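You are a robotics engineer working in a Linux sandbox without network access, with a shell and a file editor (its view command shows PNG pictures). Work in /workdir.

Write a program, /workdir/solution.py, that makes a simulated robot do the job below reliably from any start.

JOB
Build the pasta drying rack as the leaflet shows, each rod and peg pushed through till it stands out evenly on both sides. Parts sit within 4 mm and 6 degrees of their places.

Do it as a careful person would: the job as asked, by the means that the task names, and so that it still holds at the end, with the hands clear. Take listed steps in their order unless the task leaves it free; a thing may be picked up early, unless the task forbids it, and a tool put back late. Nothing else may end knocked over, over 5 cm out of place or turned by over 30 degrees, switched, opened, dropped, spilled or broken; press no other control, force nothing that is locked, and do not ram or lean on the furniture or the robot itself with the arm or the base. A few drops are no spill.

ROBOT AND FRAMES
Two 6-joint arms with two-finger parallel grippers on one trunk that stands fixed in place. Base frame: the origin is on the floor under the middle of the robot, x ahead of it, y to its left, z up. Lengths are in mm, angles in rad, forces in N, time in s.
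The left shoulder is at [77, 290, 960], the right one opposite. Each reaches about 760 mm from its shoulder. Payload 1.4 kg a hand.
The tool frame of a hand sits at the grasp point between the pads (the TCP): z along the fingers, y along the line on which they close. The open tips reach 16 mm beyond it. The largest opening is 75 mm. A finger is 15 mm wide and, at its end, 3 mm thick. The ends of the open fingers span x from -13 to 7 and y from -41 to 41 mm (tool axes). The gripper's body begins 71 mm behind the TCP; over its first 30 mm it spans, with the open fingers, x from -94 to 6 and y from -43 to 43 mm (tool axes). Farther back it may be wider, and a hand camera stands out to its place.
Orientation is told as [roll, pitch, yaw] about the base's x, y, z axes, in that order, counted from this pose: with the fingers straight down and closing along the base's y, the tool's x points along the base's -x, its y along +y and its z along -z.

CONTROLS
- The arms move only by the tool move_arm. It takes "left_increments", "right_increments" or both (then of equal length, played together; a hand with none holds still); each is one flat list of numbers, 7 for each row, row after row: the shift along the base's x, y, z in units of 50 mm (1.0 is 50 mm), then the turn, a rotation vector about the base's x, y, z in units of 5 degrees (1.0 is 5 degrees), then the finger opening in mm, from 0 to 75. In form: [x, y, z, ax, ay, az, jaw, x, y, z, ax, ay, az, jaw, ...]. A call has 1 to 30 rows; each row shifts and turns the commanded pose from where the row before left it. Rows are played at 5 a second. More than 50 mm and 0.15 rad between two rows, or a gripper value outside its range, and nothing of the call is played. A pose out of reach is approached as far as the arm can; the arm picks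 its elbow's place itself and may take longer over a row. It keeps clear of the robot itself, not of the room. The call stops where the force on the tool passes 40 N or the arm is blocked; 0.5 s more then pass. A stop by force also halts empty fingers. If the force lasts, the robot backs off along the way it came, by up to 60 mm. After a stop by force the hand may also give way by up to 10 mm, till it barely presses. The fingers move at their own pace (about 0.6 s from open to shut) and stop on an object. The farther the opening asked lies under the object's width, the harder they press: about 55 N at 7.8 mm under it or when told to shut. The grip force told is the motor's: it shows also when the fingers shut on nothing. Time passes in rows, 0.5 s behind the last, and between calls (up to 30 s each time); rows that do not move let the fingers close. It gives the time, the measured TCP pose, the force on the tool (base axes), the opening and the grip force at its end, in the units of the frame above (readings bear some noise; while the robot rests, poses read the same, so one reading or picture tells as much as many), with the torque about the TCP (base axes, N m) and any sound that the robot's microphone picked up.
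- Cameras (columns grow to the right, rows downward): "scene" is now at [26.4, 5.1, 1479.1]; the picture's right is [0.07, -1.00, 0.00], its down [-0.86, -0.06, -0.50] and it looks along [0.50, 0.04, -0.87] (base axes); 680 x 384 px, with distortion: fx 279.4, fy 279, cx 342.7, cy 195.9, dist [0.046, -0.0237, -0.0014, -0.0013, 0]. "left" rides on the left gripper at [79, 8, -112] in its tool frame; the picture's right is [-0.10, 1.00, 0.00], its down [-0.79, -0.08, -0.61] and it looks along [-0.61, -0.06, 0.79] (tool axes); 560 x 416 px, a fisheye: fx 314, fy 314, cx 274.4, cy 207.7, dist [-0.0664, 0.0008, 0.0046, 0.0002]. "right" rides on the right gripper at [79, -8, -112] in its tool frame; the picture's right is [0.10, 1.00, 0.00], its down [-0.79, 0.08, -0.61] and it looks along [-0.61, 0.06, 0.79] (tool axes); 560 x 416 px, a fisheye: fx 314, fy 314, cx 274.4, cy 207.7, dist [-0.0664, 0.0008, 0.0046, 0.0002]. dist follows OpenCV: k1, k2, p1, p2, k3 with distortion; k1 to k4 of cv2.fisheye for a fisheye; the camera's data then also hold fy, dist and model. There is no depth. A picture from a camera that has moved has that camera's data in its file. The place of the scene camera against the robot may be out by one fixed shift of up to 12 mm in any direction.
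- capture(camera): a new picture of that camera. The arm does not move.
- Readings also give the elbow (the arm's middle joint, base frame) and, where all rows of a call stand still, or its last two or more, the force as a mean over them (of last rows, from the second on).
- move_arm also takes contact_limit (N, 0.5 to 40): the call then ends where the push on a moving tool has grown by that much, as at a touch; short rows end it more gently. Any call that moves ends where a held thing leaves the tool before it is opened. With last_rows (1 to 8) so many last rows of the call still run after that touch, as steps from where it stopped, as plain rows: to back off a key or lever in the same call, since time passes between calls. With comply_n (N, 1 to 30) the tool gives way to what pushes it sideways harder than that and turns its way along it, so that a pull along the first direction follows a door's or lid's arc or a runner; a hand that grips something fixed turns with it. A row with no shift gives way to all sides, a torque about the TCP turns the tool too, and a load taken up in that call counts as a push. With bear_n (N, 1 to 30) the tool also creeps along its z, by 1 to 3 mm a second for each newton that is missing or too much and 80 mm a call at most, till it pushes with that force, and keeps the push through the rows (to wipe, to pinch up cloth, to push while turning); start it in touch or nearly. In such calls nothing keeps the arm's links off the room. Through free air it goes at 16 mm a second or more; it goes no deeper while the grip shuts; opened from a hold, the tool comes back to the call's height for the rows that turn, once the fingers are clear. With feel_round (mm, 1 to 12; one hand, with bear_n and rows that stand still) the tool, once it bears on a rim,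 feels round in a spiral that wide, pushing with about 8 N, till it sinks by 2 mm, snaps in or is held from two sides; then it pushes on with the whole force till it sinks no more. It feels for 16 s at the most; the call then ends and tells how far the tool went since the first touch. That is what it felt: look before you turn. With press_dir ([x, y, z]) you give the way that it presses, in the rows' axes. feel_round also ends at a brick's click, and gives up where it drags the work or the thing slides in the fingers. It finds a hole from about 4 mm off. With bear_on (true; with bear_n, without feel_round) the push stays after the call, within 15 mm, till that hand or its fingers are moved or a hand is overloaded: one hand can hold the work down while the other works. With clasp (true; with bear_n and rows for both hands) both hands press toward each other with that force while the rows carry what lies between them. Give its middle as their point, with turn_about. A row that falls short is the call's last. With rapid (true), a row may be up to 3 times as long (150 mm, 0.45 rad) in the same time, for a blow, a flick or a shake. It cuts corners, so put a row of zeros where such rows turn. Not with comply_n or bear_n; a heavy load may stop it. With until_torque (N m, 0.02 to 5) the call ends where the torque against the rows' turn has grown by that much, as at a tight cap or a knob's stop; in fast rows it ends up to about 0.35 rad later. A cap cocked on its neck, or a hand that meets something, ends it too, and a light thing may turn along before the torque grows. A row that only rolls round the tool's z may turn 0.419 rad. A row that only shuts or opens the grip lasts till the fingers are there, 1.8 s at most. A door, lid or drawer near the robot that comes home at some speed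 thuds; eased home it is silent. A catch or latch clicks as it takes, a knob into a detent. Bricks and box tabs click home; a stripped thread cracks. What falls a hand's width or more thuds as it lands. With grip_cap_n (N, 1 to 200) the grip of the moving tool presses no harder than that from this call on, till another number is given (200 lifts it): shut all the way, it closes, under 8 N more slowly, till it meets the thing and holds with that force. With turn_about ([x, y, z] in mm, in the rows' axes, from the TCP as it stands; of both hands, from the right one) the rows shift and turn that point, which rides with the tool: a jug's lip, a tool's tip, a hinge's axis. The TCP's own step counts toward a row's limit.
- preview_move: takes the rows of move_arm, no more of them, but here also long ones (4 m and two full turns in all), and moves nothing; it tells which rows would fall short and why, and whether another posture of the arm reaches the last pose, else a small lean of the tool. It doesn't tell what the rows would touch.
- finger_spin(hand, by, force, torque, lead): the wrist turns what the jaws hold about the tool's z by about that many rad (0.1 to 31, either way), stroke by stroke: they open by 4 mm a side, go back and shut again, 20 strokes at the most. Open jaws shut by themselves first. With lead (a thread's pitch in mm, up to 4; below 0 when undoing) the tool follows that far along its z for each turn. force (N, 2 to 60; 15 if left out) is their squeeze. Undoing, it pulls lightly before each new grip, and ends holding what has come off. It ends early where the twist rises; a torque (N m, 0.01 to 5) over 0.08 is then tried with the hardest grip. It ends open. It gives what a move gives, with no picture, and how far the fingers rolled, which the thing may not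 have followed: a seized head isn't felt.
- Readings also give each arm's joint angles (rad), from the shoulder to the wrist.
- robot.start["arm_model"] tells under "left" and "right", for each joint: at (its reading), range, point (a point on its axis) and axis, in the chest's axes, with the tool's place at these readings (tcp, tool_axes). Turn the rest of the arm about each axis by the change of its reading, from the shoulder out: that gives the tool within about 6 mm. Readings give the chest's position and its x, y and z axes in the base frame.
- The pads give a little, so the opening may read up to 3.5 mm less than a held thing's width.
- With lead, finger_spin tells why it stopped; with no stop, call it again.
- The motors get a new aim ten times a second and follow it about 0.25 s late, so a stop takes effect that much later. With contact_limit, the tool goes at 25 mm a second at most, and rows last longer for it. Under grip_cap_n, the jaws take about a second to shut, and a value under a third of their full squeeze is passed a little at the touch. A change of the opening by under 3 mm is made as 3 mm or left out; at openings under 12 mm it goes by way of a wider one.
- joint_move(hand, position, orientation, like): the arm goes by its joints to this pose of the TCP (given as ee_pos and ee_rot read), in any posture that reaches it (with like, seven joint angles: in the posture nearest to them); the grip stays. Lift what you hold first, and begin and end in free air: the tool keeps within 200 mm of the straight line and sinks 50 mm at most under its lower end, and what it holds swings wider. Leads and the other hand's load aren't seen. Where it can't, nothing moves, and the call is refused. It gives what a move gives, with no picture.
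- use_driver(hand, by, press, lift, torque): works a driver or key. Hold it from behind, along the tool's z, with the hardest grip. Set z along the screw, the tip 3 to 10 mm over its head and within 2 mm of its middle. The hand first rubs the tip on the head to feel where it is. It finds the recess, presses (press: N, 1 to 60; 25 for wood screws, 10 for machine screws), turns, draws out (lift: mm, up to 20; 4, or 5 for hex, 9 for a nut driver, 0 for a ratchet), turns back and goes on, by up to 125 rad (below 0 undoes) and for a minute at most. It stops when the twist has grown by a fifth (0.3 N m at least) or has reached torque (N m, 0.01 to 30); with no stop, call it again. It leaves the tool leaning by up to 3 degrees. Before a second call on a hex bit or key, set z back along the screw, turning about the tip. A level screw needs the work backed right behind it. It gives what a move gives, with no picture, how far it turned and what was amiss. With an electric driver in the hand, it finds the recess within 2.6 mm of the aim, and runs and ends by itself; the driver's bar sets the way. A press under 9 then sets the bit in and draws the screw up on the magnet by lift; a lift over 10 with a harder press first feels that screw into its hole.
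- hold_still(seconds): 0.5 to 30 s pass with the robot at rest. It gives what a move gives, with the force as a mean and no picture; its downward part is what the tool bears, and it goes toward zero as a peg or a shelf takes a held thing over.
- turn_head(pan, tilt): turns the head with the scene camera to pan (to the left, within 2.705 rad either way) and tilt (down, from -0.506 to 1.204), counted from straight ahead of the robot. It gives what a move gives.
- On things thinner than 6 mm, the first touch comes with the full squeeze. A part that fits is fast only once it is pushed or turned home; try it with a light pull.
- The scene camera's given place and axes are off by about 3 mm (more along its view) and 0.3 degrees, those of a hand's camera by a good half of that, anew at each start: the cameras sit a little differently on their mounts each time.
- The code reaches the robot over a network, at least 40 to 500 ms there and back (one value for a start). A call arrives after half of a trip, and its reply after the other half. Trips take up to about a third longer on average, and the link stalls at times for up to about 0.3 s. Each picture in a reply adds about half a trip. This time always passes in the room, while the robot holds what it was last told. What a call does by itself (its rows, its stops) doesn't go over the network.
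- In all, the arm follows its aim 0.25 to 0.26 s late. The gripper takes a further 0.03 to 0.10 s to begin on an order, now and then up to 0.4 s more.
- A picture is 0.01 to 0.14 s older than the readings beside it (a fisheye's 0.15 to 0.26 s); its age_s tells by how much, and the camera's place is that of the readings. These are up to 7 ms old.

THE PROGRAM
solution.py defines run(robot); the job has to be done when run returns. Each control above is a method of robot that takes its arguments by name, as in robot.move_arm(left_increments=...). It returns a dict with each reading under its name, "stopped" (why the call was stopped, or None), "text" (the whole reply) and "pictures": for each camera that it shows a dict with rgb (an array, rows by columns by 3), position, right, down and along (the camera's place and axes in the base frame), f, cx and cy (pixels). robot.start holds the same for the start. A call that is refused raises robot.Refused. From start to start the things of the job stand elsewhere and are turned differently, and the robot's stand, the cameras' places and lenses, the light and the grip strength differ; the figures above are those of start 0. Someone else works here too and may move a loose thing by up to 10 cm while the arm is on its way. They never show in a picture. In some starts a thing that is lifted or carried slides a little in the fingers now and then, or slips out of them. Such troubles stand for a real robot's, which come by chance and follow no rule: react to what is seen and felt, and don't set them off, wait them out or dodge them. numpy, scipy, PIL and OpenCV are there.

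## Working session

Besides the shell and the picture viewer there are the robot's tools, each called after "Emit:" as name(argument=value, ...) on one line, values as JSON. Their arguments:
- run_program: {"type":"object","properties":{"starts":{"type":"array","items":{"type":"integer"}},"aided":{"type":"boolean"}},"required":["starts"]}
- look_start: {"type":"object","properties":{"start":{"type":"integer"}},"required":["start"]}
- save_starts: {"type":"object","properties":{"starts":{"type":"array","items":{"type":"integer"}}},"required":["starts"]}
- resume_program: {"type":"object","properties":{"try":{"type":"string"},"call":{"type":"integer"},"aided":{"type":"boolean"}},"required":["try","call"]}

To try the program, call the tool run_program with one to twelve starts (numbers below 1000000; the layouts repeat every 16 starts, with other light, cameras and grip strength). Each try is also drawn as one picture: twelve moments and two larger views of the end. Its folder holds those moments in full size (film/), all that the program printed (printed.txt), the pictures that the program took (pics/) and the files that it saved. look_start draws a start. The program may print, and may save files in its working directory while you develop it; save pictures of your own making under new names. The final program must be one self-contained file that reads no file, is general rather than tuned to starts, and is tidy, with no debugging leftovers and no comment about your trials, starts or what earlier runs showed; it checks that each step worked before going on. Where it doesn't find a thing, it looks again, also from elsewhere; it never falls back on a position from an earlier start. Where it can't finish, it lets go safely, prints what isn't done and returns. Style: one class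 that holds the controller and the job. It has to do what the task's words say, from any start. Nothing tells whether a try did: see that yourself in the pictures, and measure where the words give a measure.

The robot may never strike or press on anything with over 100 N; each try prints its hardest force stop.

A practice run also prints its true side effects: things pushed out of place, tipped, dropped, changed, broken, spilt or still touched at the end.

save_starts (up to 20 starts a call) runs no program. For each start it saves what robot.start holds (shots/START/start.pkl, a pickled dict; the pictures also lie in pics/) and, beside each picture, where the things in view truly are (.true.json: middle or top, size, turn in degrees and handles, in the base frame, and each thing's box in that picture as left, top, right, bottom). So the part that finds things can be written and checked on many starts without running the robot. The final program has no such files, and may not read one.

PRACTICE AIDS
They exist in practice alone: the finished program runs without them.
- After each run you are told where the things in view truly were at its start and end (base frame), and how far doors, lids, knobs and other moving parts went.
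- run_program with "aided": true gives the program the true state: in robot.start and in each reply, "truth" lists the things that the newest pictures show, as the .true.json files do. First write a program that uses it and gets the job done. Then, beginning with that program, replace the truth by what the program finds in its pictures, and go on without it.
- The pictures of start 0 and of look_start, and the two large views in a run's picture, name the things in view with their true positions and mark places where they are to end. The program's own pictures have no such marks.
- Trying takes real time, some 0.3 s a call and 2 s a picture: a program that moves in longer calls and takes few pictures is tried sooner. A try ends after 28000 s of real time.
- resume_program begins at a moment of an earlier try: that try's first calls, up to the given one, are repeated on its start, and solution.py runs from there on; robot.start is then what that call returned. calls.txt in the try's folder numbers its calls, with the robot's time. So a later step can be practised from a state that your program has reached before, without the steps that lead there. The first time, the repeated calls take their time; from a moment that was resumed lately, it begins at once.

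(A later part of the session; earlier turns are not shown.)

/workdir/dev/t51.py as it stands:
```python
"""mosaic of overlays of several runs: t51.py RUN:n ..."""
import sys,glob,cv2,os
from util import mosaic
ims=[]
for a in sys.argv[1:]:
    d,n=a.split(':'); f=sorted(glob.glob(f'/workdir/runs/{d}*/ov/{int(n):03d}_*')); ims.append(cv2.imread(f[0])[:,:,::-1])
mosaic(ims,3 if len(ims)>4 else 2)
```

Emit:
run_program(starts=[212,213,214,215,216,217,218,219,220,221,222,223])

```text
start 212: the program ran to its end; ended at 1154 s after 567 calls; force stops 0; side effects: none; picture: runs/052_start212/film.png
truly, at the start (base frame, mm): rack base middle [479.0, 59.0, 751.0], turned -78.0 degrees; top beam middle [591.0, 211.0, 754.0], turned -96.0 degrees; upright middle [563.0, 310.0, 751.0], turned -4.0 degrees; locking peg middle [638.0, -107.0, 761.0], turned -87.0 degrees; upright middle [455.0, 428.0, 751.0], turned -1.0 degrees; locking peg middle [678.0, -105.0, 761.0], turned -87.0 degrees; drying rod middle [387.0, -254.0, 762.0], turned -98.0 degrees; drying rod middle [424.0, -259.0, 762.0], turned -98.0 degrees; drying rod middle [462.0, -265.0, 762.0], turned -98.0 degrees; drying rod middle [499.0, -270.0, 762.0], turned -98.0 degrees; drying rod middle [537.0, -275.0, 762.0], turned -98.0 degrees; rod rest middle [462.0, -265.0, 751.0], turned -98.0 degrees; peg rest middle [658.0, -106.0, 750.0], turned -87.0 degrees
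truly, at the end (base frame, mm): rack base middle [479.0, 59.0, 751.0], turned -78.0 degrees; top beam middle [479.0, 59.0, 946.0], turned -78.0 degrees; upright middle [369.0, 35.0, 864.0], turned -78.0 degrees; locking peg middle [589.0, 81.0, 966.0], turned -77.0 degrees; upright middle [589.0, 82.0, 864.0], turned -78.0 degrees; locking peg middle [369.0, 35.0, 966.0], turned -78.0 degrees; drying rod middle [553.0, 74.0, 945.0], turned -78.0 degrees; drying rod middle [517.0, 68.0, 945.0], turned -78.0 degrees; drying rod middle [480.0, 59.0, 945.0], turned -78.0 degrees; drying rod middle [442.0, 53.0, 945.0], turned -78.0 degrees; drying rod middle [405.0, 42.0, 945.0], turned -78.0 degrees; rod rest middle [461.0, -264.0, 751.0], turned -98.0 degrees
Trouble: the beam cannot be seen in the expected place.
The rack is built.
real 1195 s

start 213: the program ran to its end; ended at 1187 s after 569 calls; force stops 0; side effects: none; picture: runs/052_start213/film.png
truly, at the start (base frame, mm): rack base middle [450.0, -25.0, 751.0], turned -70.0 degrees; top beam middle [357.0, 165.0, 754.0], turned -94.0 degrees; upright middle [381.0, 241.0, 751.0], turned 2.0 degrees; locking peg middle [545.0, -218.0, 761.0], turned -96.0 degrees; upright middle [400.0, 306.0, 751.0], turned 4.0 degrees; locking peg middle [585.0, -222.0, 761.0], turned -96.0 degrees; drying rod middle [301.0, -338.0, 762.0], turned -90.0 degrees; drying rod middle [339.0, -338.0, 762.0], turned -90.0 degrees; drying rod middle [377.0, -338.0, 762.0], turned -90.0 degrees; drying rod middle [415.0, -338.0, 762.0], turned -90.0 degrees; drying rod middle [453.0, -337.0, 762.0], turned -90.0 degrees; rod rest middle [377.0, -338.0, 751.0], turned -90.0 degrees
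truly, at the end (base frame, mm): rack base middle [450.0, -25.0, 751.0], turned -70.0 degrees; top beam middle [450.0, -25.0, 946.0], turned -70.0 degrees; upright middle [555.0, 12.0, 864.0], turned -70.0 degrees; locking peg middle [555.0, 14.0, 966.0], turned -69.0 degrees; upright middle [345.0, -63.0, 864.0], turned -70.0 degrees; locking peg middle [345.0, -64.0, 966.0], turned -70.0 degrees; drying rod middle [522.0, 1.0, 945.0], turned -70.0 degrees; drying rod middle [486.0, -12.0, 945.0], turned -70.0 degrees; drying rod middle [450.0, -24.0, 945.0], turned -70.0 degrees; drying rod middle [414.0, -38.0, 945.0], turned -70.0 degrees; drying rod middle [378.0, -49.0, 945.0], turned -70.0 degrees; rod rest middle [376.0, -338.0, 751.0], turned -90.0 degrees
The rack is built.
real 1175 s

start 214: the program ran to its end; ended at 1456 s after 649 calls; force stops 0; side effects: none; picture: runs/052_start214/film.png
truly, at the start (base frame, mm): rack base middle [557.0, -41.0, 751.0], turned 104.0 degrees; top beam middle [509.0, 122.0, 754.0], turned -81.0 degrees; upright middle [528.0, 214.0, 751.0], turned 5.0 degrees; locking peg middle [639.0, -253.0, 761.0], turned -97.0 degrees; upright middle [544.0, 313.0, 751.0], turned -11.0 degrees; locking peg middle [678.0, -257.0, 761.0], turned -97.0 degrees; drying rod middle [416.0, -336.0, 762.0], turned -92.0 degrees; drying rod middle [454.0, -337.0, 762.0], turned -92.0 degrees; drying rod middle [492.0, -339.0, 762.0], turned -92.0 degrees; drying rod middle [529.0, -340.0, 762.0], turned -92.0 degrees; drying rod middle [567.0, -341.0, 762.0], turned -92.0 degrees; rod rest middle [492.0, -339.0, 751.0], turned -92.0 degrees
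truly, at the end (base frame, mm): rack base middle [557.0, -41.0, 751.0], turned 104.0 degrees; top beam middle [557.0, -41.0, 946.0], turned -76.0 degrees; upright middle [665.0, -14.0, 864.0], turned -76.0 degrees; locking peg middle [665.0, -13.0, 966.0], turned -76.0 degrees; upright middle [448.0, -68.0, 864.0], turned -76.0 degrees; locking peg middle [448.0, -68.0, 966.0], turned -76.0 degrees; drying rod middle [631.0, -23.0, 945.0], turned -77.0 degrees; drying rod middle [593.0, -30.0, 945.0], turned -76.0 degrees; drying rod middle [556.0, -40.0, 945.0], turned -76.0 degrees; drying rod middle [519.0, -50.0, 945.0], turned -76.0 degrees; drying rod middle [484.0, -60.0, 946.0], turned -76.0 degrees; rod rest middle [491.0, -339.0, 751.0], turned -92.0 degrees
[124] STOPPED move_arm stopped in row 8 (right hand): the held thing left the tool; the commanded pose is now the measured one
Trouble: the beam slipped out of the fingers.
[445] STOPPED move_arm stopped in row 7 (right hand): the held thing left the tool; the commanded pose is now the measured one
Trouble: the right arm was stopped on its way.
Trouble: the rod 4 cannot be taken in the expected place.
The rack is built.
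real 1389 s

start 215: the program ran to its end; ended at 1240 s after 619 calls; force stops 0; side effects: none; picture: runs/052_start215/film.png
truly, at the start (base frame, mm): rack base middle [507.0, -36.0, 751.0], turned 77.0 degrees; top beam middle [448.0, 150.0, 754.0], turned -98.0 degrees; upright middle [388.0, 225.0, 751.0], turned 2.0 degrees; locking peg middle [603.0, -208.0, 761.0], turned -127.0 degrees; upright middle [448.0, 381.0, 751.0], turned 36.0 degrees; locking peg middle [635.0, -233.0, 761.0], turned -127.0 degrees; drying rod middle [329.0, -322.0, 762.0], turned -77.0 degrees; drying rod middle [366.0, -314.0, 762.0], turned -77.0 degrees; drying rod middle [403.0, -305.0, 762.0], turned -77.0 degrees; drying rod middle [440.0, -297.0, 762.0], turned -77.0 degrees; drying rod middle [477.0, -288.0, 762.0], turned -77.0 degrees; rod rest middle [403.0, -305.0, 751.0], turned -77.0 degrees; peg rest middle [619.0, -221.0, 750.0], turned -127.0 degrees
truly, at the end (base frame, mm): rack base middle [507.0, -36.0, 751.0], turned 77.0 degrees; top beam middle [507.0, -36.0, 946.0], turned -103.0 degrees; upright middle [398.0, -11.0, 864.0], turned -103.0 degrees; locking peg middle [617.0, -61.0, 966.0], turned -104.0 degrees; upright middle [616.0, -61.0, 864.0], turned -103.0 degrees; locking peg middle [398.0, -11.0, 966.0], turned -102.0 degrees; drying rod middle [582.0, -52.0, 945.0], turned -102.0 degrees; drying rod middle [544.0, -45.0, 945.0], turned -103.0 degrees; drying rod middle [506.0, -37.0, 945.0], turned -103.0 degrees; drying rod middle [471.0, -28.0, 946.0], turned 77.0 degrees; drying rod middle [433.0, -19.0, 945.0], turned -103.0 degrees; rod rest middle [402.0, -305.0, 751.0], turned -77.0 degrees
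[31] STOPPED move_arm stopped in row 9 (left hand): the held thing left the tool; the commanded pose is now the measured one
Trouble: the upright 0 slipped out of the fingers.
The rack is built.
real 1308 s

start 216: the program ran to its end; ended at 1342 s after 608 calls; force stops 0; side effects: none; picture: runs/052_start216/film.png
truly, at the start (base frame, mm): rack base middle [546.0, -106.0, 751.0], turned -98.0 degrees; top beam middle [532.0, 42.0, 754.0], turned -89.0 degrees; upright middle [591.0, 138.0, 751.0], turned -8.0 degrees; locking peg middle [660.0, -319.0, 761.0], turned -90.0 degrees; upright middle [566.0, 251.0, 751.0], turned -12.0 degrees; locking peg middle [700.0, -319.0, 761.0], turned -90.0 degrees; drying rod middle [373.0, -391.0, 762.0], turned -100.0 degrees; drying rod middle [410.0, -398.0, 762.0], turned -100.0 degrees; drying rod middle [448.0, -404.0, 762.0], turned -100.0 degrees; drying rod middle [485.0, -411.0, 762.0], turned -100.0 degrees; drying rod middle [522.0, -418.0, 762.0], turned -100.0 degrees; rod rest middle [448.0, -404.0, 751.0], turned -100.0 degrees
truly, at the end (base frame, mm): rack base middle [546.0, -106.0, 751.0], turned -98.0 degrees; top beam middle [547.0, -105.0, 946.0], turned -98.0 degrees; upright middle [436.0, -89.0, 864.0], turned -98.0 degrees; locking peg middle [657.0, -122.0, 966.0], turned -98.0 degrees; upright middle [658.0, -122.0, 864.0], turned -98.0 degrees; locking peg middle [436.0, -88.0, 966.0], turned -99.0 degrees; drying rod middle [622.0, -118.0, 945.0], turned -99.0 degrees; drying rod middle [585.0, -112.0, 945.0], turned -98.0 degrees; drying rod middle [547.0, -106.0, 945.0], turned -98.0 degrees; drying rod middle [509.0, -101.0, 945.0], turned -98.0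 degrees; drying rod middle [472.0, -95.0, 945.0], turned -98.0 degrees; rod rest middle [447.0, -404.0, 751.0], turned -100.0 degrees
The rack is built.
real 1264 s

start 217: the program ran to its end; ended at 1955 s after 825 calls; force stops 0; side effects: stendi rod is still touched; picture: runs/052_start217/film.png
truly, at the start (base frame, mm): rack base middle [560.0, -60.0, 751.0], turned 85.0 degrees; top beam middle [577.0, 130.0, 754.0], turned -97.0 degrees; upright middle [558.0, 218.0, 751.0], turned 1.0 degrees; locking peg middle [702.0, -270.0, 761.0], turned -88.0 degrees; upright middle [536.0, 325.0, 751.0], turned 15.0 degrees; locking peg middle [742.0, -268.0, 761.0], turned -88.0 degrees; drying rod middle [436.0, -357.0, 762.0], turned -90.0 degrees; drying rod middle [474.0, -357.0, 762.0], turned -90.0 degrees; drying rod middle [512.0, -357.0, 762.0], turned -90.0 degrees; drying rod middle [550.0, -357.0, 762.0], turned -90.0 degrees; drying rod middle [588.0, -358.0, 762.0], turned -90.0 degrees; rod rest middle [512.0, -357.0, 751.0], turned -90.0 degrees
truly, at the end (base frame, mm): rack base middle [568.0, -48.0, 751.0], turned 90.0 degrees; top beam middle [568.0, -48.0, 946.0], turned -90.0 degrees; upright middle [456.0, -49.0, 864.0], turned -90.0 degrees; locking peg middle [680.0, -48.0, 966.0], turned -90.0 degrees; upright middle [680.0, -47.0, 864.0], turned -90.0 degrees; locking peg middle [456.0, -48.0, 966.0], turned -90.0 degrees; drying rod middle [644.0, -48.0, 945.0], turned -90.0 degrees; drying rod middle [607.0, -48.0, 945.0], turned -89.0 degrees; drying rod middle [195.0, -471.0, 993.0], turned -4.0 degrees; drying rod middle [558.0, -358.0, 762.0], turned -95.0 degrees; drying rod middle [720.0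, -656.0, 746.0], turned 162.0 degrees; rod rest middle [520.0, -354.0, 751.0], turned -94.0 degrees
Trouble: the rod 4 cannot be seen in the expected place.
Trouble: the rod 4 cannot be seen in the expected place.
Trouble: the rod 4 cannot be seen in the expected place.
Trouble: there is no room to lay the rod 4 down.
Trouble: the rod 2 cannot be seen in the expected place.
Trouble: the rod 2 cannot be seen in the expected place.
Trouble: the rod 2 cannot be seen in the expected place.
Trouble: there is no room to lay the rod 2 down.
Trouble: the rod 2 sticks at the rim.
Trouble: the rod 2 cannot be seen in the expected place.
Trouble: there is no room to lay the rod 2 down.
Trouble: the rod 2 sticks at the rim.
Trouble: the rod 2 sticks at the rim.
Giving up.
Not done: the hands are not clear, as there is no room to lay the rod 2 down.
Not done, or not confirmed: the rod at 0 mm along the base, the rod at -38 mm along the base, the rod at -76 mm along the base.
real 1952 s

start 218: the program ran to its end; ended at 1584 s after 713 calls; force stops 0; side effects: none; picture: runs/052_start218/film.png
truly, at the start (base frame, mm): rack base middle [550.0, -123.0, 751.0], turned 86.0 degrees; top beam middle [542.0, 11.0, 754.0], turned -86.0 degrees; upright middle [513.0, 102.0, 751.0], turned 14.0 degrees; locking peg middle [622.0, -337.0, 761.0], turned -94.0 degrees; upright middle [562.0, 245.0, 751.0], turned -7.0 degrees; locking peg middle [662.0, -340.0, 761.0], turned -94.0 degrees; drying rod middle [401.0, -367.0, 762.0], turned -90.0 degrees; drying rod middle [439.0, -367.0, 762.0], turned -90.0 degrees; drying rod middle [477.0, -367.0, 762.0], turned -90.0 degrees; drying rod middle [515.0, -366.0, 762.0], turned -90.0 degrees; drying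 rod middle [553.0, -366.0, 762.0], turned -90.0 degrees; rod rest middle [477.0, -367.0, 751.0], turned -90.0 degrees
truly, at the end (base frame, mm): rack base middle [551.0, -123.0, 751.0], turned 86.0 degrees; top beam middle [550.0, -123.0, 946.0], turned -94.0 degrees; upright middle [662.0, -131.0, 864.0], turned -94.0 degrees; locking peg middle [663.0, -129.0, 966.0], turned -94.0 degrees; upright middle [439.0, -115.0, 864.0], turned -94.0 degrees; locking peg middle [438.0, -115.0, 966.0], turned -95.0 degrees; drying rod middle [627.0, -128.0, 945.0], turned -94.0 degrees; drying rod middle [550.0, -123.0, 945.0], turned -94.0 degrees; drying rod middle [588.0, -125.0, 945.0], turned -94.0 degrees; drying rod middle [513.0, -119.0, 945.0], turned -94.0 degrees; drying rod middle [474.0, -117.0, 946.0], turned -94.0 degrees; rod rest middle [503.0, -366.0, 751.0], turned -101.0 degrees
Trouble: the rod 2 cannot be seen in the expected place.
Trouble: the rod 1 cannot be seen in the expected place.
The rack is built.
real 1498 s

start 219: the program ran to its end; ended at 1132 s after 594 calls; force stops 0; side effects: none; picture: runs/052_start219/film.png
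truly, at the start (base frame, mm): rack base middle [518.0, 61.0, 751.0], turned -86.0 degrees; top beam middle [554.0, 258.0, 754.0], turned -91.0 degrees; upright middle [565.0, 324.0, 751.0], turned 1.0 degrees; locking peg middle [610.0, -112.0, 761.0], turned -89.0 degrees; upright middle [642.0, 428.0, 751.0], turned 24.0 degrees; locking peg middle [650.0, -112.0, 761.0], turned -89.0 degrees; drying rod middle [357.0, -168.0, 762.0], turned -94.0 degrees; drying rod middle [395.0, -171.0, 762.0], turned -94.0 degrees; drying rod middle [433.0, -173.0, 762.0], turned -94.0 degrees; drying rod middle [471.0, -176.0, 762.0], turned -94.0 degrees; drying rod middle [509.0, -179.0, 762.0], turned -94.0 degrees; rod rest middle [433.0, -173.0, 751.0], turned -94.0 degrees; peg rest middle [630.0, -112.0, 750.0], turned -89.0 degrees
truly, at the end (base frame, mm): rack base middle [518.0, 61.0, 751.0], turned -86.0 degrees; top beam middle [518.0, 61.0, 946.0], turned -86.0 degrees; upright middle [630.0, 68.0, 864.0], turned -86.0 degrees; locking peg middle [630.0, 67.0, 966.0], turned -87.0 degrees; upright middle [406.0, 54.0, 864.0], turned -86.0 degrees; locking peg middle [406.0, 54.0, 966.0], turned -86.0 degrees; drying rod middle [594.0, 66.0, 945.0], turned -86.0 degrees; drying rod middle [556.0, 63.0, 945.0], turned -86.0 degrees; drying rod middle [518.0, 61.0, 945.0], turned -86.0 degrees; drying rod middle [481.0, 59.0, 945.0], turned -86.0 degrees; drying rod middle [443.0, 56.0, 946.0], turned -86.0 degrees; rod rest middle [432.0, -173.0, 751.0], turned -94.0 degrees
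The rack is built.
real 1230 s

start 220: the program ran to its end; ended at 1148 s after 606 calls; force stops 0; side effects: none; picture: runs/052_start220/film.png
truly, at the start (base frame, mm): rack base middle [444.0, -52.0, 751.0], turned 108.0 degrees; top beam middle [424.0, 123.0, 754.0], turned -93.0 degrees; upright middle [488.0, 208.0, 751.0], turned -7.0 degrees; locking peg middle [546.0, -302.0, 761.0], turned -66.0 degrees; upright middle [413.0, 321.0, 751.0], turned 19.0 degrees; locking peg middle [582.0, -286.0, 761.0], turned -66.0 degrees; drying rod middle [312.0, -333.0, 762.0], turned -105.0 degrees; drying rod middle [349.0, -343.0, 762.0], turned -105.0 degrees; drying rod middle [386.0, -353.0, 762.0], turned -105.0 degrees; drying rod middle [422.0, -362.0, 762.0], turned -105.0 degrees; drying rod middle [459.0, -372.0, 762.0], turned -105.0 degrees; rod rest middle [386.0, -353.0, 751.0], turned -105.0 degrees; peg rest middle [564.0, -294.0, 750.0], turned -66.0 degrees
truly, at the end (base frame, mm): rack base middle [444.0, -52.0, 751.0], turned 108.0 degrees; top beam middle [444.0, -51.0, 946.0], turned -72.0 degrees; upright middle [337.0, -85.0, 864.0], turned -72.0 degrees; locking peg middle [551.0, -17.0, 966.0], turned 108.0 degrees; upright middle [551.0, -18.0, 864.0], turned -72.0 degrees; locking peg middle [337.0, -85.0, 966.0], turned 108.0 degrees; drying rod middle [516.0, -30.0, 945.0], turned -72.0 degrees; drying rod middle [481.0, -42.0, 945.0], turned -73.0 degrees; drying rod middle [444.0, -52.0, 945.0], turned -73.0 degrees; drying rod middle [407.0, -62.0, 945.0], turned -72.0 degrees; drying rod middle [372.0, -75.0, 945.0], turned -72.0 degrees; rod rest middle [385.0, -352.0, 751.0], turned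 -105.0 degrees; peg rest middle [566.0, -294.0, 750.0], turned -65.0 degrees
The rack is built.
real 1263 s

start 221: the program ran to its end; ended at 1564 s after 681 calls; force stops 0; side effects: none; picture: runs/052_start221/film.png
truly, at the start (base frame, mm): rack base middle [582.0, -12.0, 751.0], turned 88.0 degrees; top beam middle [599.0, 158.0, 754.0], turned -76.0 degrees; upright middle [549.0, 269.0, 751.0], turned 1.0 degrees; locking peg middle [656.0, -194.0, 761.0], turned -89.0 degrees; upright middle [538.0, 353.0, 751.0], turned -3.0 degrees; locking peg middle [696.0, -193.0, 761.0], turned -89.0 degrees; drying rod middle [402.0, -238.0, 762.0], turned -98.0 degrees; drying rod middle [440.0, -243.0, 762.0], turned -98.0 degrees; drying rod middle [477.0, -248.0, 762.0], turned -98.0 degrees; drying rod middle [515.0, -254.0, 762.0], turned -98.0 degrees; drying rod middle [553.0, -259.0, 762.0], turned -98.0 degrees; rod rest middle [477.0, -248.0, 751.0], turned -98.0 degrees
truly, at the end (base frame, mm): rack base middle [581.0, -12.0, 751.0], turned 88.0 degrees; top beam middle [581.0, -12.0, 946.0], turned 88.0 degrees; upright middle [469.0, -9.0, 864.0], turned -92.0 degrees; locking peg middle [693.0, -16.0, 966.0], turned -92.0 degrees; upright middle [693.0, -16.0, 864.0], turned -92.0 degrees; locking peg middle [469.0, -8.0, 966.0], turned -91.0 degrees; drying rod middle [657.0, -14.0, 945.0], turned -92.0 degrees; drying rod middle [619.0, -14.0, 945.0], turned -92.0 degrees; drying rod middle [581.0, -12.0, 945.0], turned -92.0 degrees; drying rod middle [544.0, -10.0, 945.0], turned -92.0 degrees; drying rod middle [505.0, -10.0, 945.0], turned -92.0 degrees; rod rest middle [477.0, -248.0, 751.0], turned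 -98.0 degrees
Trouble: the rod 3 cannot be seen in the expected place.
The rack is built.
real 1496 s

start 222: the program ran to its end; ended at 1381 s after 617 calls; force stops 0; side effects: none; picture: runs/052_start222/film.png
truly, at the start (base frame, mm): rack base middle [428.0, 59.0, 751.0], turned 86.0 degrees; top beam middle [447.0, 182.0, 754.0], turned 89.0 degrees; upright middle [426.0, 304.0, 751.0], turned -23.0 degrees; locking peg middle [554.0, -97.0, 761.0], turned -71.0 degrees; upright middle [495.0, 460.0, 751.0], turned 0.0 degrees; locking peg middle [592.0, -84.0, 761.0], turned -71.0 degrees; drying rod middle [326.0, -218.0, 762.0], turned -91.0 degrees; drying rod middle [364.0, -219.0, 762.0], turned -91.0 degrees; drying rod middle [402.0, -219.0, 762.0], turned -91.0 degrees; drying rod middle [440.0, -219.0, 762.0], turned -91.0 degrees; drying rod middle [478.0, -220.0, 762.0], turned -91.0 degrees; rod rest middle [402.0, -219.0, 751.0], turned -91.0 degrees; peg rest middle [573.0, -91.0, 750.0], turned -71.0 degrees
truly, at the end (base frame, mm): rack base middle [428.0, 59.0, 751.0], turned 86.0 degrees; top beam middle [429.0, 59.0, 946.0], turned 86.0 degrees; upright middle [317.0, 67.0, 864.0], turned -94.0 degrees; locking peg middle [540.0, 50.0, 966.0], turned -92.0 degrees; upright middle [540.0, 52.0, 864.0], turned -94.0 degrees; locking peg middle [317.0, 68.0, 966.0], turned -94.0 degrees; drying rod middle [504.0, 53.0, 945.0], turned -94.0 degrees; drying rod middle [467.0, 57.0, 945.0], turned -94.0 degrees; drying rod middle [429.0, 59.0, 945.0], turned -94.0 degrees; drying rod middle [391.0, 62.0, 945.0], turned -94.0 degrees; drying rod middle [353.0, 65.0, 946.0], turned -94.0 degrees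; rod rest middle [401.0, -219.0, 751.0], turned -91.0 degrees
Trouble: the upright 0 cannot be seen in the expected place.
The rack is built.
real 1374 s

start 223: the program ran to its end; ended at 1318 s after 650 calls; force stops 0; side effects: none; picture: runs/052_start223/film.png
truly, at the start (base frame, mm): rack base middle [546.0, 90.0, 751.0], turned -94.0 degrees; top beam middle [504.0, 240.0, 754.0], turned -79.0 degrees; upright middle [500.0, 329.0, 751.0], turned -3.0 degrees; locking peg middle [633.0, -61.0, 761.0], turned -92.0 degrees; upright middle [510.0, 476.0, 751.0], turned -2.0 degrees; locking peg middle [673.0, -62.0, 761.0], turned -92.0 degrees; drying rod middle [382.0, -212.0, 762.0], turned -83.0 degrees; drying rod middle [420.0, -207.0, 762.0], turned -83.0 degrees; drying rod middle [457.0, -202.0, 762.0], turned -83.0 degrees; drying rod middle [495.0, -197.0, 762.0], turned -83.0 degrees; drying rod middle [533.0, -193.0, 762.0], turned -83.0 degrees; rod rest middle [457.0, -202.0, 751.0], turned -83.0 degrees
truly, at the end (base frame, mm): rack base middle [546.0, 91.0, 751.0], turned -93.0 degrees; top beam middle [547.0, 91.0, 946.0], turned -94.0 degrees; upright middle [658.0, 84.0, 864.0], turned -93.0 degrees; locking peg middle [658.0, 84.0, 966.0], turned -92.0 degrees; upright middle [435.0, 97.0, 864.0], turned -93.0 degrees; locking peg middle [434.0, 98.0, 966.0], turned -93.0 degrees; drying rod middle [623.0, 86.0, 945.0], turned -93.0 degrees; drying rod middle [585.0, 86.0, 945.0], turned -93.0 degrees; drying rod middle [546.0, 90.0, 945.0], turned -93.0 degrees; drying rod middle [509.0, 94.0, 945.0], turned -94.0 degrees; drying rod middle [471.0, 95.0, 945.0], turned -94.0 degrees; rod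 rest middle [458.0, -203.0, 751.0], turned -83.0 degrees
The rack is built.
real 1363 s
```

```bash
cd /workdir/runs/052_start217; grep -n "DONE\|Trouble" log.txt | cut -c1-100; awk '/DONE rod/{n++} n>=2' log.txt | cut -c1-170 | head -90
```

```text
29:[70] DONE upright 1 t=156 real=140
49:[117] DONE upright 0 t=256 real=206
76:[180] DONE beam t=397 real=354
159:[309] DONE peg 0 t=625 real=590
201:[379] DONE peg 1 t=773 real=726
226:[426] DONE rod 0 t=867 real=837
240:Trouble: the rod 4 cannot be seen in the expected place.
254:Trouble: the rod 4 cannot be seen in the expected place.
266:Trouble: the rod 4 cannot be seen in the expected place.
269:Trouble: there is no room to lay the rod 4 down.
375:[582] DONE rod 4 t=1311 real=1437
392:Trouble: the rod 2 cannot be seen in the expected place.
403:Trouble: the rod 2 cannot be seen in the expected place.
415:Trouble: the rod 2 cannot be seen in the expected place.
418:Trouble: there is no room to lay the rod 2 down.
453:Trouble: the rod 2 sticks at the rim.
465:Trouble: the rod 2 cannot be seen in the expected place.
468:Trouble: there is no room to lay the rod 2 down.
507:Trouble: the rod 2 sticks at the rim.
549:Trouble: the rod 2 sticks at the rim.
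[582] DONE rod 4 t=1311 real=1437
[582] tip rod 2 [ -56.75 -158.85 -183.47] [ 0.2   0.   -1.01] [1.29 1.2  0.79]
[588] see right ro1:0.36/351
[591] slide rod 2 2.166666666666659 [327.56 352.59] [-13.21   4.58] False
[591] see right ro1:0.29/392 ro2:0.94/403
[591] grasp rod 2 25 [ 2.86 -5.18  1.44]
[592] grasp rod 2 0 [-2.09  3.14 -0.47]
[593] grasp rod 2 0 [-0.05 -0.3  -1.26]
[594] closed rod 2 10.5
[597] see right ro1:0.09/426 ro3:1.00/446
[600] slide rod 2 -39.0 [-226.52 -181.27] [-3.54 -2.73] False
[600] see left bem:0.96/1015 up1:0.73/119 ro2:0.16/242 pe1:0.72/61
[600] sight ['rod 2', 'beam'] ['rod 2'] [2.15 2.63 6.95]
[602] see left bem:0.95/960 ro2:0.09/209 pe1:0.60/63
[602] sight ['rod 2', 'beam'] ['rod 2'] [2.14 2.63 6.94]
[604] see left bem:0.98/888 ro2:0.15/205 ro4:0.79/293 pe0:0.69/64
[604] sight ['rod 2', 'beam'] ['rod 2'] [2.13 2.62 6.94]
Trouble: the rod 2 cannot be seen in the expected place.
[604] tip rod 2 [-14.04 -22.31  11.36] [ 2.21 -0.01  2.42] [2.13 2.62 6.94]
[609] tip rod 2 [-12.8  -20.81  17.6 ] [ 3.02 -0.03  2.37] [2.95 4.38 3.07]
[611] see right ro1:0.12/413 ro3:1.00/443
[613] see left bae:0.97/680 bem:0.97/750 ro2:0.10/193 ro4:0.28/370 pe0:0.77/74
[613] sight ['rod 2', 'beam'] ['rod 2'] [1.52 2.2  6.06]
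[615] see left bem:0.96/897 ro2:0.17/197 ro4:0.45/260 pe1:0.78/85
[615] sight ['rod 2', 'beam'] ['rod 2'] [1.52 2.19 6.06]
[617] slide rod 2 -65.0 [-158.92 -123.99] [-7.29  0.02] False
[617] see left bae:0.98/554 bem:0.95/883 up1:0.80/198 ro2:0.22/217 ro4:0.21/307 pe1:0.46/51
[617] sight ['rod 2', 'beam'] ['rod 2'] [1.52 2.19 6.06]
Trouble: the rod 2 cannot be seen in the expected place.
[617] tip rod 2 [ -0.96 -26.33   0.4 ] [-0.18  0.    0.35] [1.52 2.19 6.06]
[620] slide rod 2 15.166666666666671 [293.94 301.55] [-8.84 -1.09] False
[622] tip rod 2 [ -0.4  -25.05  -2.03] [-0.79 -0.    0.25] [2.83 3.14 2.35]
[624] see right ro1:0.09/423 ro3:0.99/450
[627] see left bem:0.96/888 ro2:0.17/215 ro4:0.37/280
[627] sight ['rod 2', 'beam'] ['rod 2'] [1.4  1.94 6.03]
[629] see left bae:0.97/490 bem:0.96/799 ro2:0.22/232 ro4:0.26/399
[629] sight ['rod 2', 'beam'] ['rod 2'] [1.4  1.94 6.03]
[631] slide rod 2 -34.666666666666664 [-194.38 -141.78] [-8.86  4.  ] False
[631] see left bae:0.46/392 bem:0.96/893 ro2:0.21/254 ro4:0.28/323
[631] sight ['rod 2', 'beam'] ['rod 2'] [1.4  1.94 6.03]
Trouble: the rod 2 cannot be seen in the expected place.
[631] tip rod 2 [ -1.44 -28.36  -0.66] [0.02 0.   0.15] [1.4  1.94 6.03]
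[634] see left bae:0.96/722 ro1:0.00/74 ro2:0.72/519 ro3:0.22/93
Trouble: there is no room to lay the rod 2 down.
[640] tip rod 2 [ -83.37 -393.23  491.24] [49.5  50.44 75.96] [3.16 3.3  3.05]
[642] see right ro1:0.12/438 ro3:1.00/457
[645] see left bae:1.00/494 bem:0.99/891 up0:0.94/424 ro2:0.20/147 ro4:0.19/169 pe1:0.78/62
[645] sight ['rod 2', 'beam'] ['rod 2'] [2.12 2.52 6.65]
[647] see left bem:0.98/784 up1:0.61/62 ro2:0.22/214 ro4:0.20/393
[647] sight ['rod 2', 'beam'] ['rod 2'] [2.12 2.52 6.65]
[650] sight ['rod 2', 'beam'] [] [1.61 0.64 1.24]
[653] see right ro1:0.06/455 ro3:1.00/480
[653] tip rod 2 [-3.8  -3.67 -0.57] [0.19 0.51 0.07] [2.02 2.01 3.28]
[655] sight ['rod 2', 'beam'] [] [1.65 1.84 0.98]
[657] sight ['rod 2', 'beam'] [] [1.61 1.45 0.71]
[659] see left bem:0.85/511 up0:0.85/749 up1:0.91/428 ro2:0.84/432 pe1:0.47/94
[659] sight ['rod 2', 'beam'] [] [1.37 1.34 0.67]
[659] tip rod 2 [-3.23  2.05 -7.78] [-1.31  1.11  0.33] [1.37 1.34 0.67]
[661] see left bem:0.88/498 up0:0.80/749 up1:0.90/414 ro2:0.85/431 pe1:0.40/94
[662] see right ro1:0.12/470 ro3:0.98/487
[662] tip rod 2 [-0.32  1.32  1.17] [ 0.43  0.07 -0.19] [1.25 1.18 0.68]
[664] see left bem:0.90/496 up0:0.76/749 up1:0.91/419 ro2:0.82/430 pe1:0.46/94
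[665] see right ro1:0.07/466 ro3:0.98/487
[665] tip rod 2 [ 0.11  1.58 -0.28] [ 0.32 -0.01  0.13] [1.2  1.04 0.68]
[667] see left bem:0.89/498 up0:0.85/749 up1:0.92/419 ro2:0.84/424 pe1:0.54/94
[668] see right ro1:0.07/461 ro3:0.98/477
[668] tip rod 2 [ 1.15  9.94 -1.42] [-0.39 -0.25 -0.4 ] [1.17 1.06 0.7 ]
[672] see right ro1:0.07/446 ro3:0.95/460
[672] tip rod 2 [-0.29 11.91 -0.32] [ 1.97 -0.84 -2.41] [0.36 1.25 0.27]
[672] drive 105.04244932200717 0.0 138.08739925019228 [1.47 0.02 3.5 ]
[675] see right ro1:0.08/446 ro3:0.99/462
[675] tip rod 2 [-0.67  5.71 -0.65] [-0.52 -0.3   0.81] [0.34 0.99 0.3 ]
[678] tip rod 2 [-0.38 10.3  -1.14] [-0.04  0.34  0.21] [0.34 1.11 0.27]
[678] drive 115.43547484384673 0.0 139.70461950579514 [ 0.84 -0.27  3.5 ]
[681] tip rod 2 [-0.66  5.65 -0.77] [-0.87  0.14  0.63] [0.34 1.02 0.29]
[684] tip rod 2 [ 0.29  9.93 -0.27] [0.02 0.15 0.03] [0.34 1.12 0.26]
[684] drive 115.48240546565123 0.0 140.06517768565277 [ 0.49 -0.57  3.5 ]
[687] tip rod 2 [-0.08  6.49 -0.1 ] [-0.65  0.21  0.12] [0.34 1.1  0.26]
Trouble: the rod 2 sticks at the rim.
[687] tip rod 2 [-0.08  6.49 -0.1 ] [-0.65 -0.    0.12] [0.34 1.1  0.26]
[691] tip rod 2 [  3.03 -24.19   1.16] [-0.55 -0.   -0.26] [1.22 1.34 1.18]
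[692] see right ro1:0.10/409 ro3:0.99/433
[695] see left bae:0.80/162 bem:0.97/870 ro2:0.71/219 ro4:0.67/296
[695] sight ['rod 2', 'beam'] [] [3.34 3.48 0.4 ]
[698] slide rod 2 -65.0 [-221.1  -105.35] [-10.17  -2.33] False
[698] see left bae:0.71/377 bem:0.99/707 ro2:0.26/273 ro4:0.70/349
[698] sight ['rod 2', 'beam'] ['rod 2'] [3.34 3.48 0.39]
[700] slide rod 2 -65.0 [-201.75 -105.59] [-6.53 -4.48] False
[700] see left bae:0.78/392 bem:0.99/792 ro0:0.62/93 ro2:0.23/229 ro4:0.69/154 pe1:0.69/53
[700] sight ['rod 2', 'beam'] ['rod 2'] [3.34 3.48 0.39]
```

View /workdir/runs/052_start217/film.png

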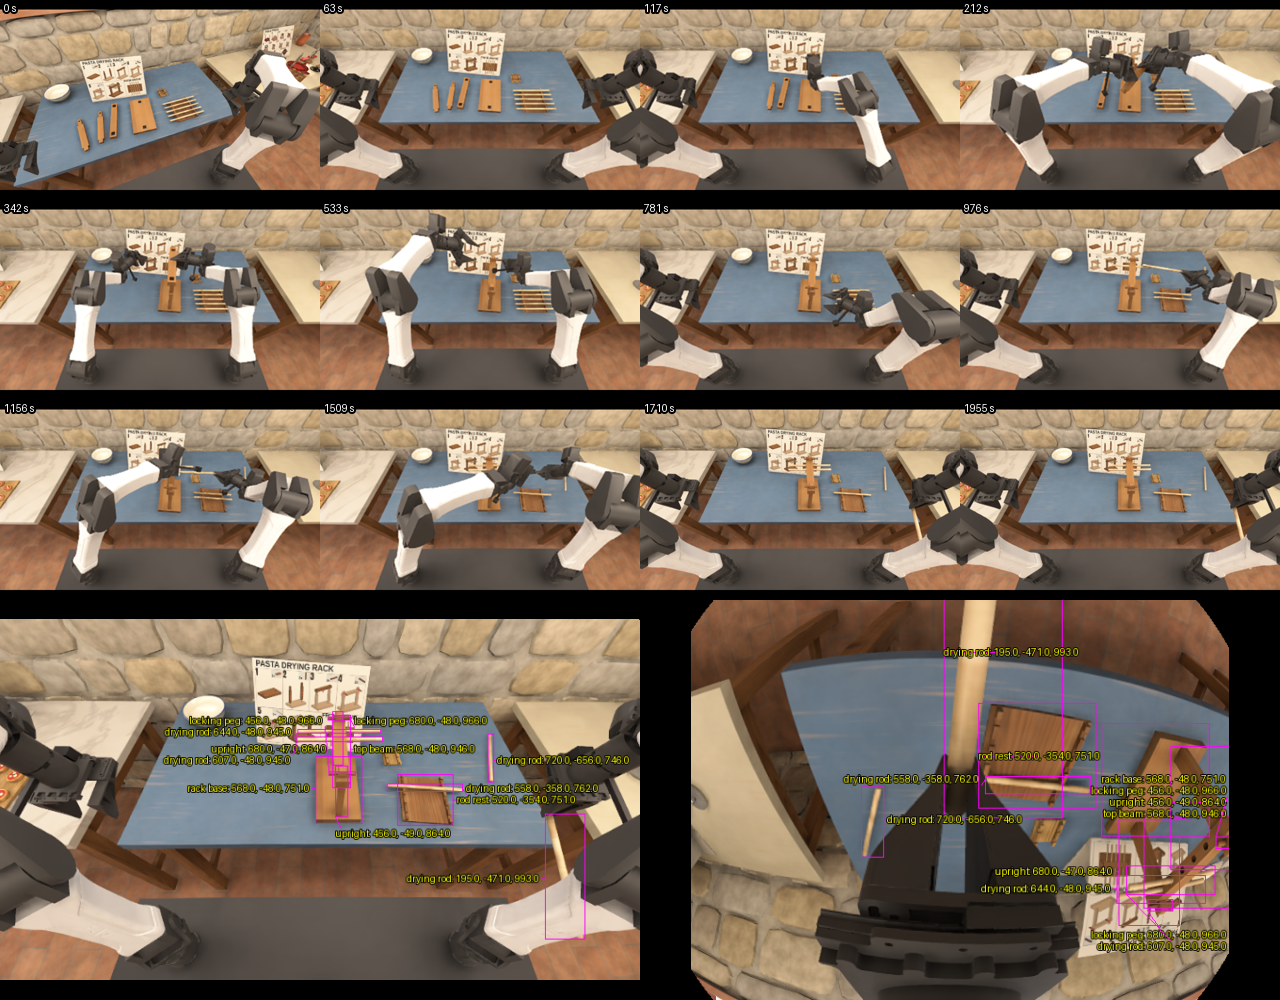

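```bash
cd /workdir/runs/052_start217; sed -n 201,300p log.txt | cut -c1-170
```

```text
[379] DONE peg 1 t=773 real=726
[379] tip rod 0 [-186.55 -156.77 -184.63] [ 0.25 -0.01  4.43] [0.84 1.32 0.74]
[387] grasp rod 0 25 [ 0.77 -0.81 -0.24]
[388] grasp rod 0 0 [0.76 0.1  1.05]
[389] closed rod 0 10.8
[395] sight ['rod 0', 'beam'] [] [0.81 1.12 0.4 ]
[398] slide rod 0 -2.166666666666666 [196.28 197.86] [4.65 5.41] False
[398] sight ['rod 0', 'beam'] [] [0.51 0.95 0.34]
[400] sight ['rod 0', 'beam'] [] [0.48 0.82 0.32]
[403] tip rod 0 [-1.39 -4.11 -0.76] [-0.12  0.16  0.22] [0.55 0.92 0.4 ]
[406] tip rod 0 [-0.28  1.87 -0.22] [-0.05 -0.09  0.13] [0.58 0.93 0.43]
[409] tip rod 0 [-0.25 12.46 -0.23] [ 0.   -0.12  0.08] [0.73 1.01 0.58]
[413] tip rod 0 [ 0.14 44.88  0.23] [ 0.02 -0.15  0.05] [0.36 0.95 0.35]
[413] drive 103.15428006142986 0.0 105.12457809320284 [-0.03  0.    0.45]
[416] tip rod 0 [ 0.01 79.89  0.07] [-0.11  0.09  0.14] [0.39 0.49 0.39]
[416] drive 70.08305206213524 1.3792086222410886 70.11182348523255 [ 0.07 -0.01  0.65]
[419] tip rod 0 [ -0.55 114.73  -0.57] [-0.42 -0.24  0.39] [0.45 0.39 0.37]
[419] drive 35.055911742616274 1.3993486184092063 35.272717591503664 [ 0.36 -0.04  0.42]
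[422] tip rod 0 [  0.14 150.17  -1.05] [-0.39 -0.17 -0.1 ] [0.44 0.51 0.41]
[422] drive 0.0 1.551112712630379 -0.1670267843217914 [ 0.74 -0.09  1.06]
[422] tip rod 0 [  0.14 150.17  -1.05] [-0.39 -0.17 -0.1 ] [0.44 0.51 0.41]
[424] tip rod 0 [  0.13 150.17  -1.05] [-0.39 -0.   -0.1 ] [0.44 0.51 0.41]
[425] inspect rod 0 [] [  0.98 304.48   4.02]
[426] inspect rod 0 [] [  1.   364.15  12.07]
[426] tip rod 0 [  0.45 150.25  -1.16] [-0.31  0.   -0.25] [0.4  0.49 0.4 ]
[426] DONE rod 0 t=867 real=837
[426] tip rod 4 [-110.43 -153.64 -184.13] [-0.    0.    4.34] [0.65 0.59 0.54]
[435] grasp rod 4 25 [ 0.29 -1.26 -3.1 ]
[436] grasp rod 4 0 [-1.38 -0.63  1.63]
[437] closed rod 4 10.8
[440] see right ro1:0.13/529 ro2:1.00/563 ro3:0.99/565 ro4:0.61/317
[443] slide rod 4 -65.0 [-270.71 -169.98] [-11.65  -6.2 ] False
[443] see left bae:0.46/540 bem:0.98/920 ro0:0.70/216 ro4:0.17/249 pe1:0.75/60
[443] sight ['rod 4', 'beam'] ['rod 4'] [ 1.59  3.27 11.32]
[445] see left bem:0.91/1036 up1:0.89/573 ro4:0.58/164
[445] sight ['rod 4', 'beam'] [] [1.36 2.63 0.95]
[448] slide rod 4 -65.0 [-276.24 -173.38] [-10.37  -9.24] False
[448] see left bem:0.91/880 up0:0.68/103 ro0:0.81/412 ro4:0.16/311
[448] sight ['rod 4', 'beam'] ['rod 4'] [1.35 2.63 0.95]
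Trouble: the rod 4 cannot be seen in the expected place.
[448] tip rod 4 [-20.31 -22.79   8.57] [1.05 0.06 3.48] [1.35 2.63 0.95]
[451] see left bae:0.99/629 ro2:0.42/204 ro4:0.84/408
[453] tip rod 4 [-21.69 -23.5  -66.96] [-16.99  -1.34   4.05] [3.96 5.1  6.31]
[455] see right ro1:0.31/621
[457] slide rod 4 -49.83333333333333 [-119.38  -73.77] [-16.21  -4.3 ] False
[457] see left bem:0.97/1045 up1:0.73/163 ro4:0.17/123
[457] sight ['rod 4', 'beam'] ['rod 4'] [3.19 1.93 7.65]
[459] slide rod 4 -32.5 [-103.09  -60.33] [-12.06   1.11] False
[459] see left bem:0.95/1258 up0:0.95/524 ro4:0.25/115 pe0:0.74/62 pe1:0.75/51
[459] sight ['rod 4', 'beam'] ['rod 4'] [3.19 1.93 7.65]
[461] slide rod 4 -65.0 [-181.99 -111.91] [ -9.42 -12.09] False
[461] see left bem:0.96/1241 ro4:0.18/194
[461] sight ['rod 4', 'beam'] ['rod 4'] [3.19 1.93 7.65]
Trouble: the rod 4 cannot be seen in the expected place.
[461] tip rod 4 [  7.73 -32.52  -7.4 ] [-1.05  0.01 -1.34] [3.19 1.93 7.65]
[464] see left bae:0.97/771 ro1:0.15/101 ro2:0.27/170 ro3:0.67/175 ro4:0.76/365
[466] tip rod 4 [  6.41 -33.15 -14.15] [-2.47  0.02 -1.26] [2.73 3.44 4.59]
[468] see right ro1:0.29/624 ro3:0.95/457
[471] see left bem:0.94/1046 up1:0.79/222 ro4:0.38/239 pe0:0.54/111
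[471] sight ['rod 4', 'beam'] ['rod 4'] [1.72 1.35 6.83]
[473] slide rod 4 -65.0 [-134.56  -66.93] [-4.15  4.33] False
[473] see left bae:0.99/646 bem:0.97/1126 ro4:0.18/173
[473] sight ['rod 4', 'beam'] ['rod 4'] [1.72 1.35 6.83]
[475] see left bem:1.00/912 ro4:0.07/209
[475] sight ['rod 4', 'beam'] ['rod 4'] [1.72 1.35 6.83]
Trouble: the rod 4 cannot be seen in the expected place.
[475] tip rod 4 [  2.92 -27.97  -1.35] [-0.32  0.   -0.15] [1.72 1.35 6.83]
[478] see left bae:0.99/742 ro2:0.16/138 ro3:0.21/148 ro4:0.68/309
Trouble: there is no room to lay the rod 4 down.
[483] tip rod 4 [146.   457.85 397.22] [ 24.14 -30.97 -87.65] [2.71 3.94 6.26]
[486] see right bae:0.00/52 ro1:0.26/609 ro3:0.92/534
[489] sight ['rod 4', 'beam'] [] [0.99 1.7  1.39]
[492] slide rod 4 -62.833333333333336 [-173.27 -109.71] [-1.38  0.28] False
[492] see left bae:0.58/150 bem:0.96/880 ro4:0.07/193 pe0:0.66/89 pe1:0.77/50
[492] sight ['rod 4', 'beam'] ['rod 4'] [0.99 1.7  1.39]
[495] sight ['rod 4', 'beam'] [] [4.39 2.7  7.59]
[498] see right bae:0.73/228 ro1:0.03/597 ro3:0.95/634
[498] tip rod 4 [-4.63 -9.19 18.46] [ 1.24  2.26 -1.19] [1.17 1.52 6.55]
[500] see left bem:0.86/825 ro0:0.66/355 ro4:0.72/330
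[500] sight ['rod 4', 'beam'] [] [0.73 0.61 1.28]
[502] see left bae:0.69/356 bem:0.81/973 pe0:0.79/106
[502] sight ['rod 4', 'beam'] [] [1.2  1.13 1.65]
[504] see left bem:0.79/689 up0:0.78/64 ro0:0.55/175
[504] sight ['rod 4', 'beam'] [] [0.96 0.62 1.22]
[504] tip rod 4 [-1.99 -7.48  6.54] [ 1.23  2.98 -1.19] [0.96 0.62 1.22]
[506] slide rod 4 52.0 [169.46 176.18] [1.02 5.34] False
[506] see left bem:0.89/596 ro0:0.64/182
[507] see right bae:0.60/196 ro1:0.04/608
[507] tip rod 4 [-1.22 -7.78 -0.93] [-0.66 -0.05 -1.28] [0.84 0.74 0.97]
[509] slide rod 4 47.66666666666667 [180.71 190.39] [3.06 2.45] False
[509] see left bem:0.90/555 up1:0.75/105 ro0:0.59/182 ro4:0.77/254
[510] see right bae:0.71/190 ro1:0.33/601 ro3:0.18/147
[510] tip rod 4 [ 0.63 -6.88  2.38] [-2.38 -0.39 -0.76] [0.92 1.18 1.77]
[512] slide rod 4 2.166666666666659 [173.79 174.99] [-0.25  4.58] False
[512] sight ['rod 4', 'beam'] [] [0.71 0.71 1.18]
[515] see left bae:0.07/96 bem:0.95/1230
[515] sight ['rod 4', 'beam'] [] [1.36 0.99 0.86]
[518] see left bem:0.88/843 ro0:0.73/414 ro4:0.73/319 pe1:0.41/108
[518] sight ['rod 4', 'beam'] [] [0.61 0.75 0.79]
[518] tip rod 4 [ 6.29 -7.55  5.38] [ 0.32  0.11 -1.53] [0.61 0.75 0.79]
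```

```bash
cd /workdir/runs/052_start217; ls ov | awk -F_ '$1>=426 && $1<=470' | tr '\n' ' '; for r in 218 221; do echo; echo $r; grep -B14 -A3 "Trouble" ../052_start$r/log.txt | cut -c1-150; done
```

```text
426_right.jpg 432_right.jpg 435_right.jpg 440_right.jpg 443_left.jpg 445_left.jpg 448_left.jpg 451_left.jpg 455_right.jpg 457_left.jpg 459_left.jpg 461_left.jpg 464_left.jpg 468_right.jpg 
218
[397] tip peg 1 [ 0.57 44.8   2.74] [ 4.4   0.07 -0.08] [0.35 0.66 1.16]
[397] DONE peg 1 t=873 real=802
[397] tip rod 2 [-218.56 -106.02 -183.98] [-0.31  0.01  4.27] [1.33 1.51 0.8 ]
[405] see right ro0:0.69/349 ro2:1.00/406
[405] grasp rod 2 25 [ 0.42 -2.17 -0.58]
[406] grasp rod 2 0 [-1.06  0.69 -0.02]
[407] closed rod 2 10.7
[410] see right ro0:0.15/413 ro3:0.24/335 ro4:0.22/127
[413] see left bem:0.93/826 up0:0.96/434 ro2:0.57/280
[413] sight ['rod 2', 'beam'] [] [1.92 1.45 1.45]
[415] see left bem:0.98/800 up0:0.89/437 ro2:0.45/207
[415] sight ['rod 2', 'beam'] ['rod 2'] [1.91 1.45 1.44]
[417] see left bem:0.96/1297 up0:0.95/441 up1:0.85/513 ro2:0.53/196 pe0:0.59/51
[417] sight ['rod 2', 'beam'] ['rod 2'] [1.91 1.44 1.44]
Trouble: the rod 2 cannot be seen in the expected place.
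[417] tip rod 2 [ -1.91 -30.36 -45.43] [-9.63 -0.4   0.05] [1.91 1.44 1.44]
[420] see left bem:0.50/113 ro2:0.98/420
[422] tip rod 2 [  2.7  -34.57 -67.2 ] [-14.04  -0.85   0.05] [2.26 1.31 5.54]
--
[463] see left bae:1.00/651 bem:0.98/1153 pe0:0.52/65
[464] see right up0:0.68/328 ro0:0.13/431 ro3:0.20/340 ro4:0.26/205
[464] tip rod 2 [ -0.86 149.85  -0.24] [-0.2  -0.28  0.45] [0.39 0.94 0.48]
[464] drive 0.0 0.9223043755975843 0.15411336901388495 [-0.24 -0.11 -0.28]
[464] tip rod 2 [ -0.86 149.85  -0.24] [-0.2  -0.28  0.45] [0.39 0.94 0.48]
[466] tip rod 2 [ -0.86 149.85  -0.24] [-0.2   0.    0.45] [0.39 0.94 0.48]
[467] inspect rod 2 [] [  0.96 342.98  11.35]
[468] see left bae:1.00/654 bem:0.98/1157 pe0:0.56/65
[468] inspect rod 2 [] [  1.   298.26  10.59]
[468] tip rod 2 [  0.87 149.66   0.21] [ 0.29 -0.   -0.26] [0.41 0.54 0.48]
[468] DONE rod 2 t=1065 real=1050
[468] tip rod 1 [-142.52 -101.45 -185.05] [ 0.19 -0.01  4.23] [0.89 0.92 0.58]
[473] slide rod 1 62.83333333333333 [-259.35 -107.7 ] [-8.12  7.  ] False
[473] see right ro0:0.17/343 ro1:0.12/340 ro3:0.17/347 ro4:0.21/340
Trouble: the rod 1 cannot be seen in the expected place.
[475] spots rod 0 [np.float64(0.82), np.float64(0.81), np.float64(0.8), np.float64(0.63)]
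[477] slide rod 4 2.166666666666659 [148.19 163.55] [-1.89  0.64] False
[477] see right bae:1.00/472 up0:0.84/513 ro0:0.95/520 ro3:0.94/568 ro4:0.34/256

221
[417] inspect rod 0 [] [  0.94 335.    20.57]
[417] tip rod 0 [  0.12 150.66   0.36] [ 0.24 -0.   -0.03] [0.35 0.46 0.47]
[417] DONE rod 0 t=944 real=906
[417] tip rod 3 [-158.11  -86.16 -184.6 ] [ 0.07  0.   -6.39] [0.29 0.39 0.31]
[426] grasp rod 3 25 [-1.5   0.72  0.01]
[427] grasp rod 3 0 [ 0.76 -1.08  0.52]
[428] closed rod 3 10.7
[434] see left bem:0.91/904 up0:0.82/681 up1:0.94/436 ro3:0.57/133
[434] sight ['rod 3', 'beam'] [] [0.57 1.04 0.45]
[436] slide rod 3 -62.833333333333336 [-120.96  -49.14] [-9.98 -2.35] False
[436] see left bem:0.91/879 up1:0.88/612 ro3:0.40/172
[436] sight ['rod 3', 'beam'] ['rod 3'] [1.46 2.28 8.52]
[438] see left bem:0.90/924 up0:0.74/354 up1:0.85/534 ro3:0.50/207 pe1:0.63/60
[438] sight ['rod 3', 'beam'] ['rod 3'] [1.46 2.28 8.52]
Trouble: the rod 3 cannot be seen in the expected place.
[438] tip rod 3 [  6.37 -27.78 -15.73] [-2.42 -0.02 -0.93] [1.46 2.28 8.52]
[443] tip rod 3 [  7.73 -30.62 -46.41] [-9.92 -0.43 -0.7 ] [1.81 1.01 1.88]
[445] see right ro3:0.66/162
```

```bash
cd /workdir/dev; python t51.py 052_start217:435 052_start217:440 052_start217:443 052_start217:451 052_start217:455 052_start217:457
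```

```text
(no output)
```

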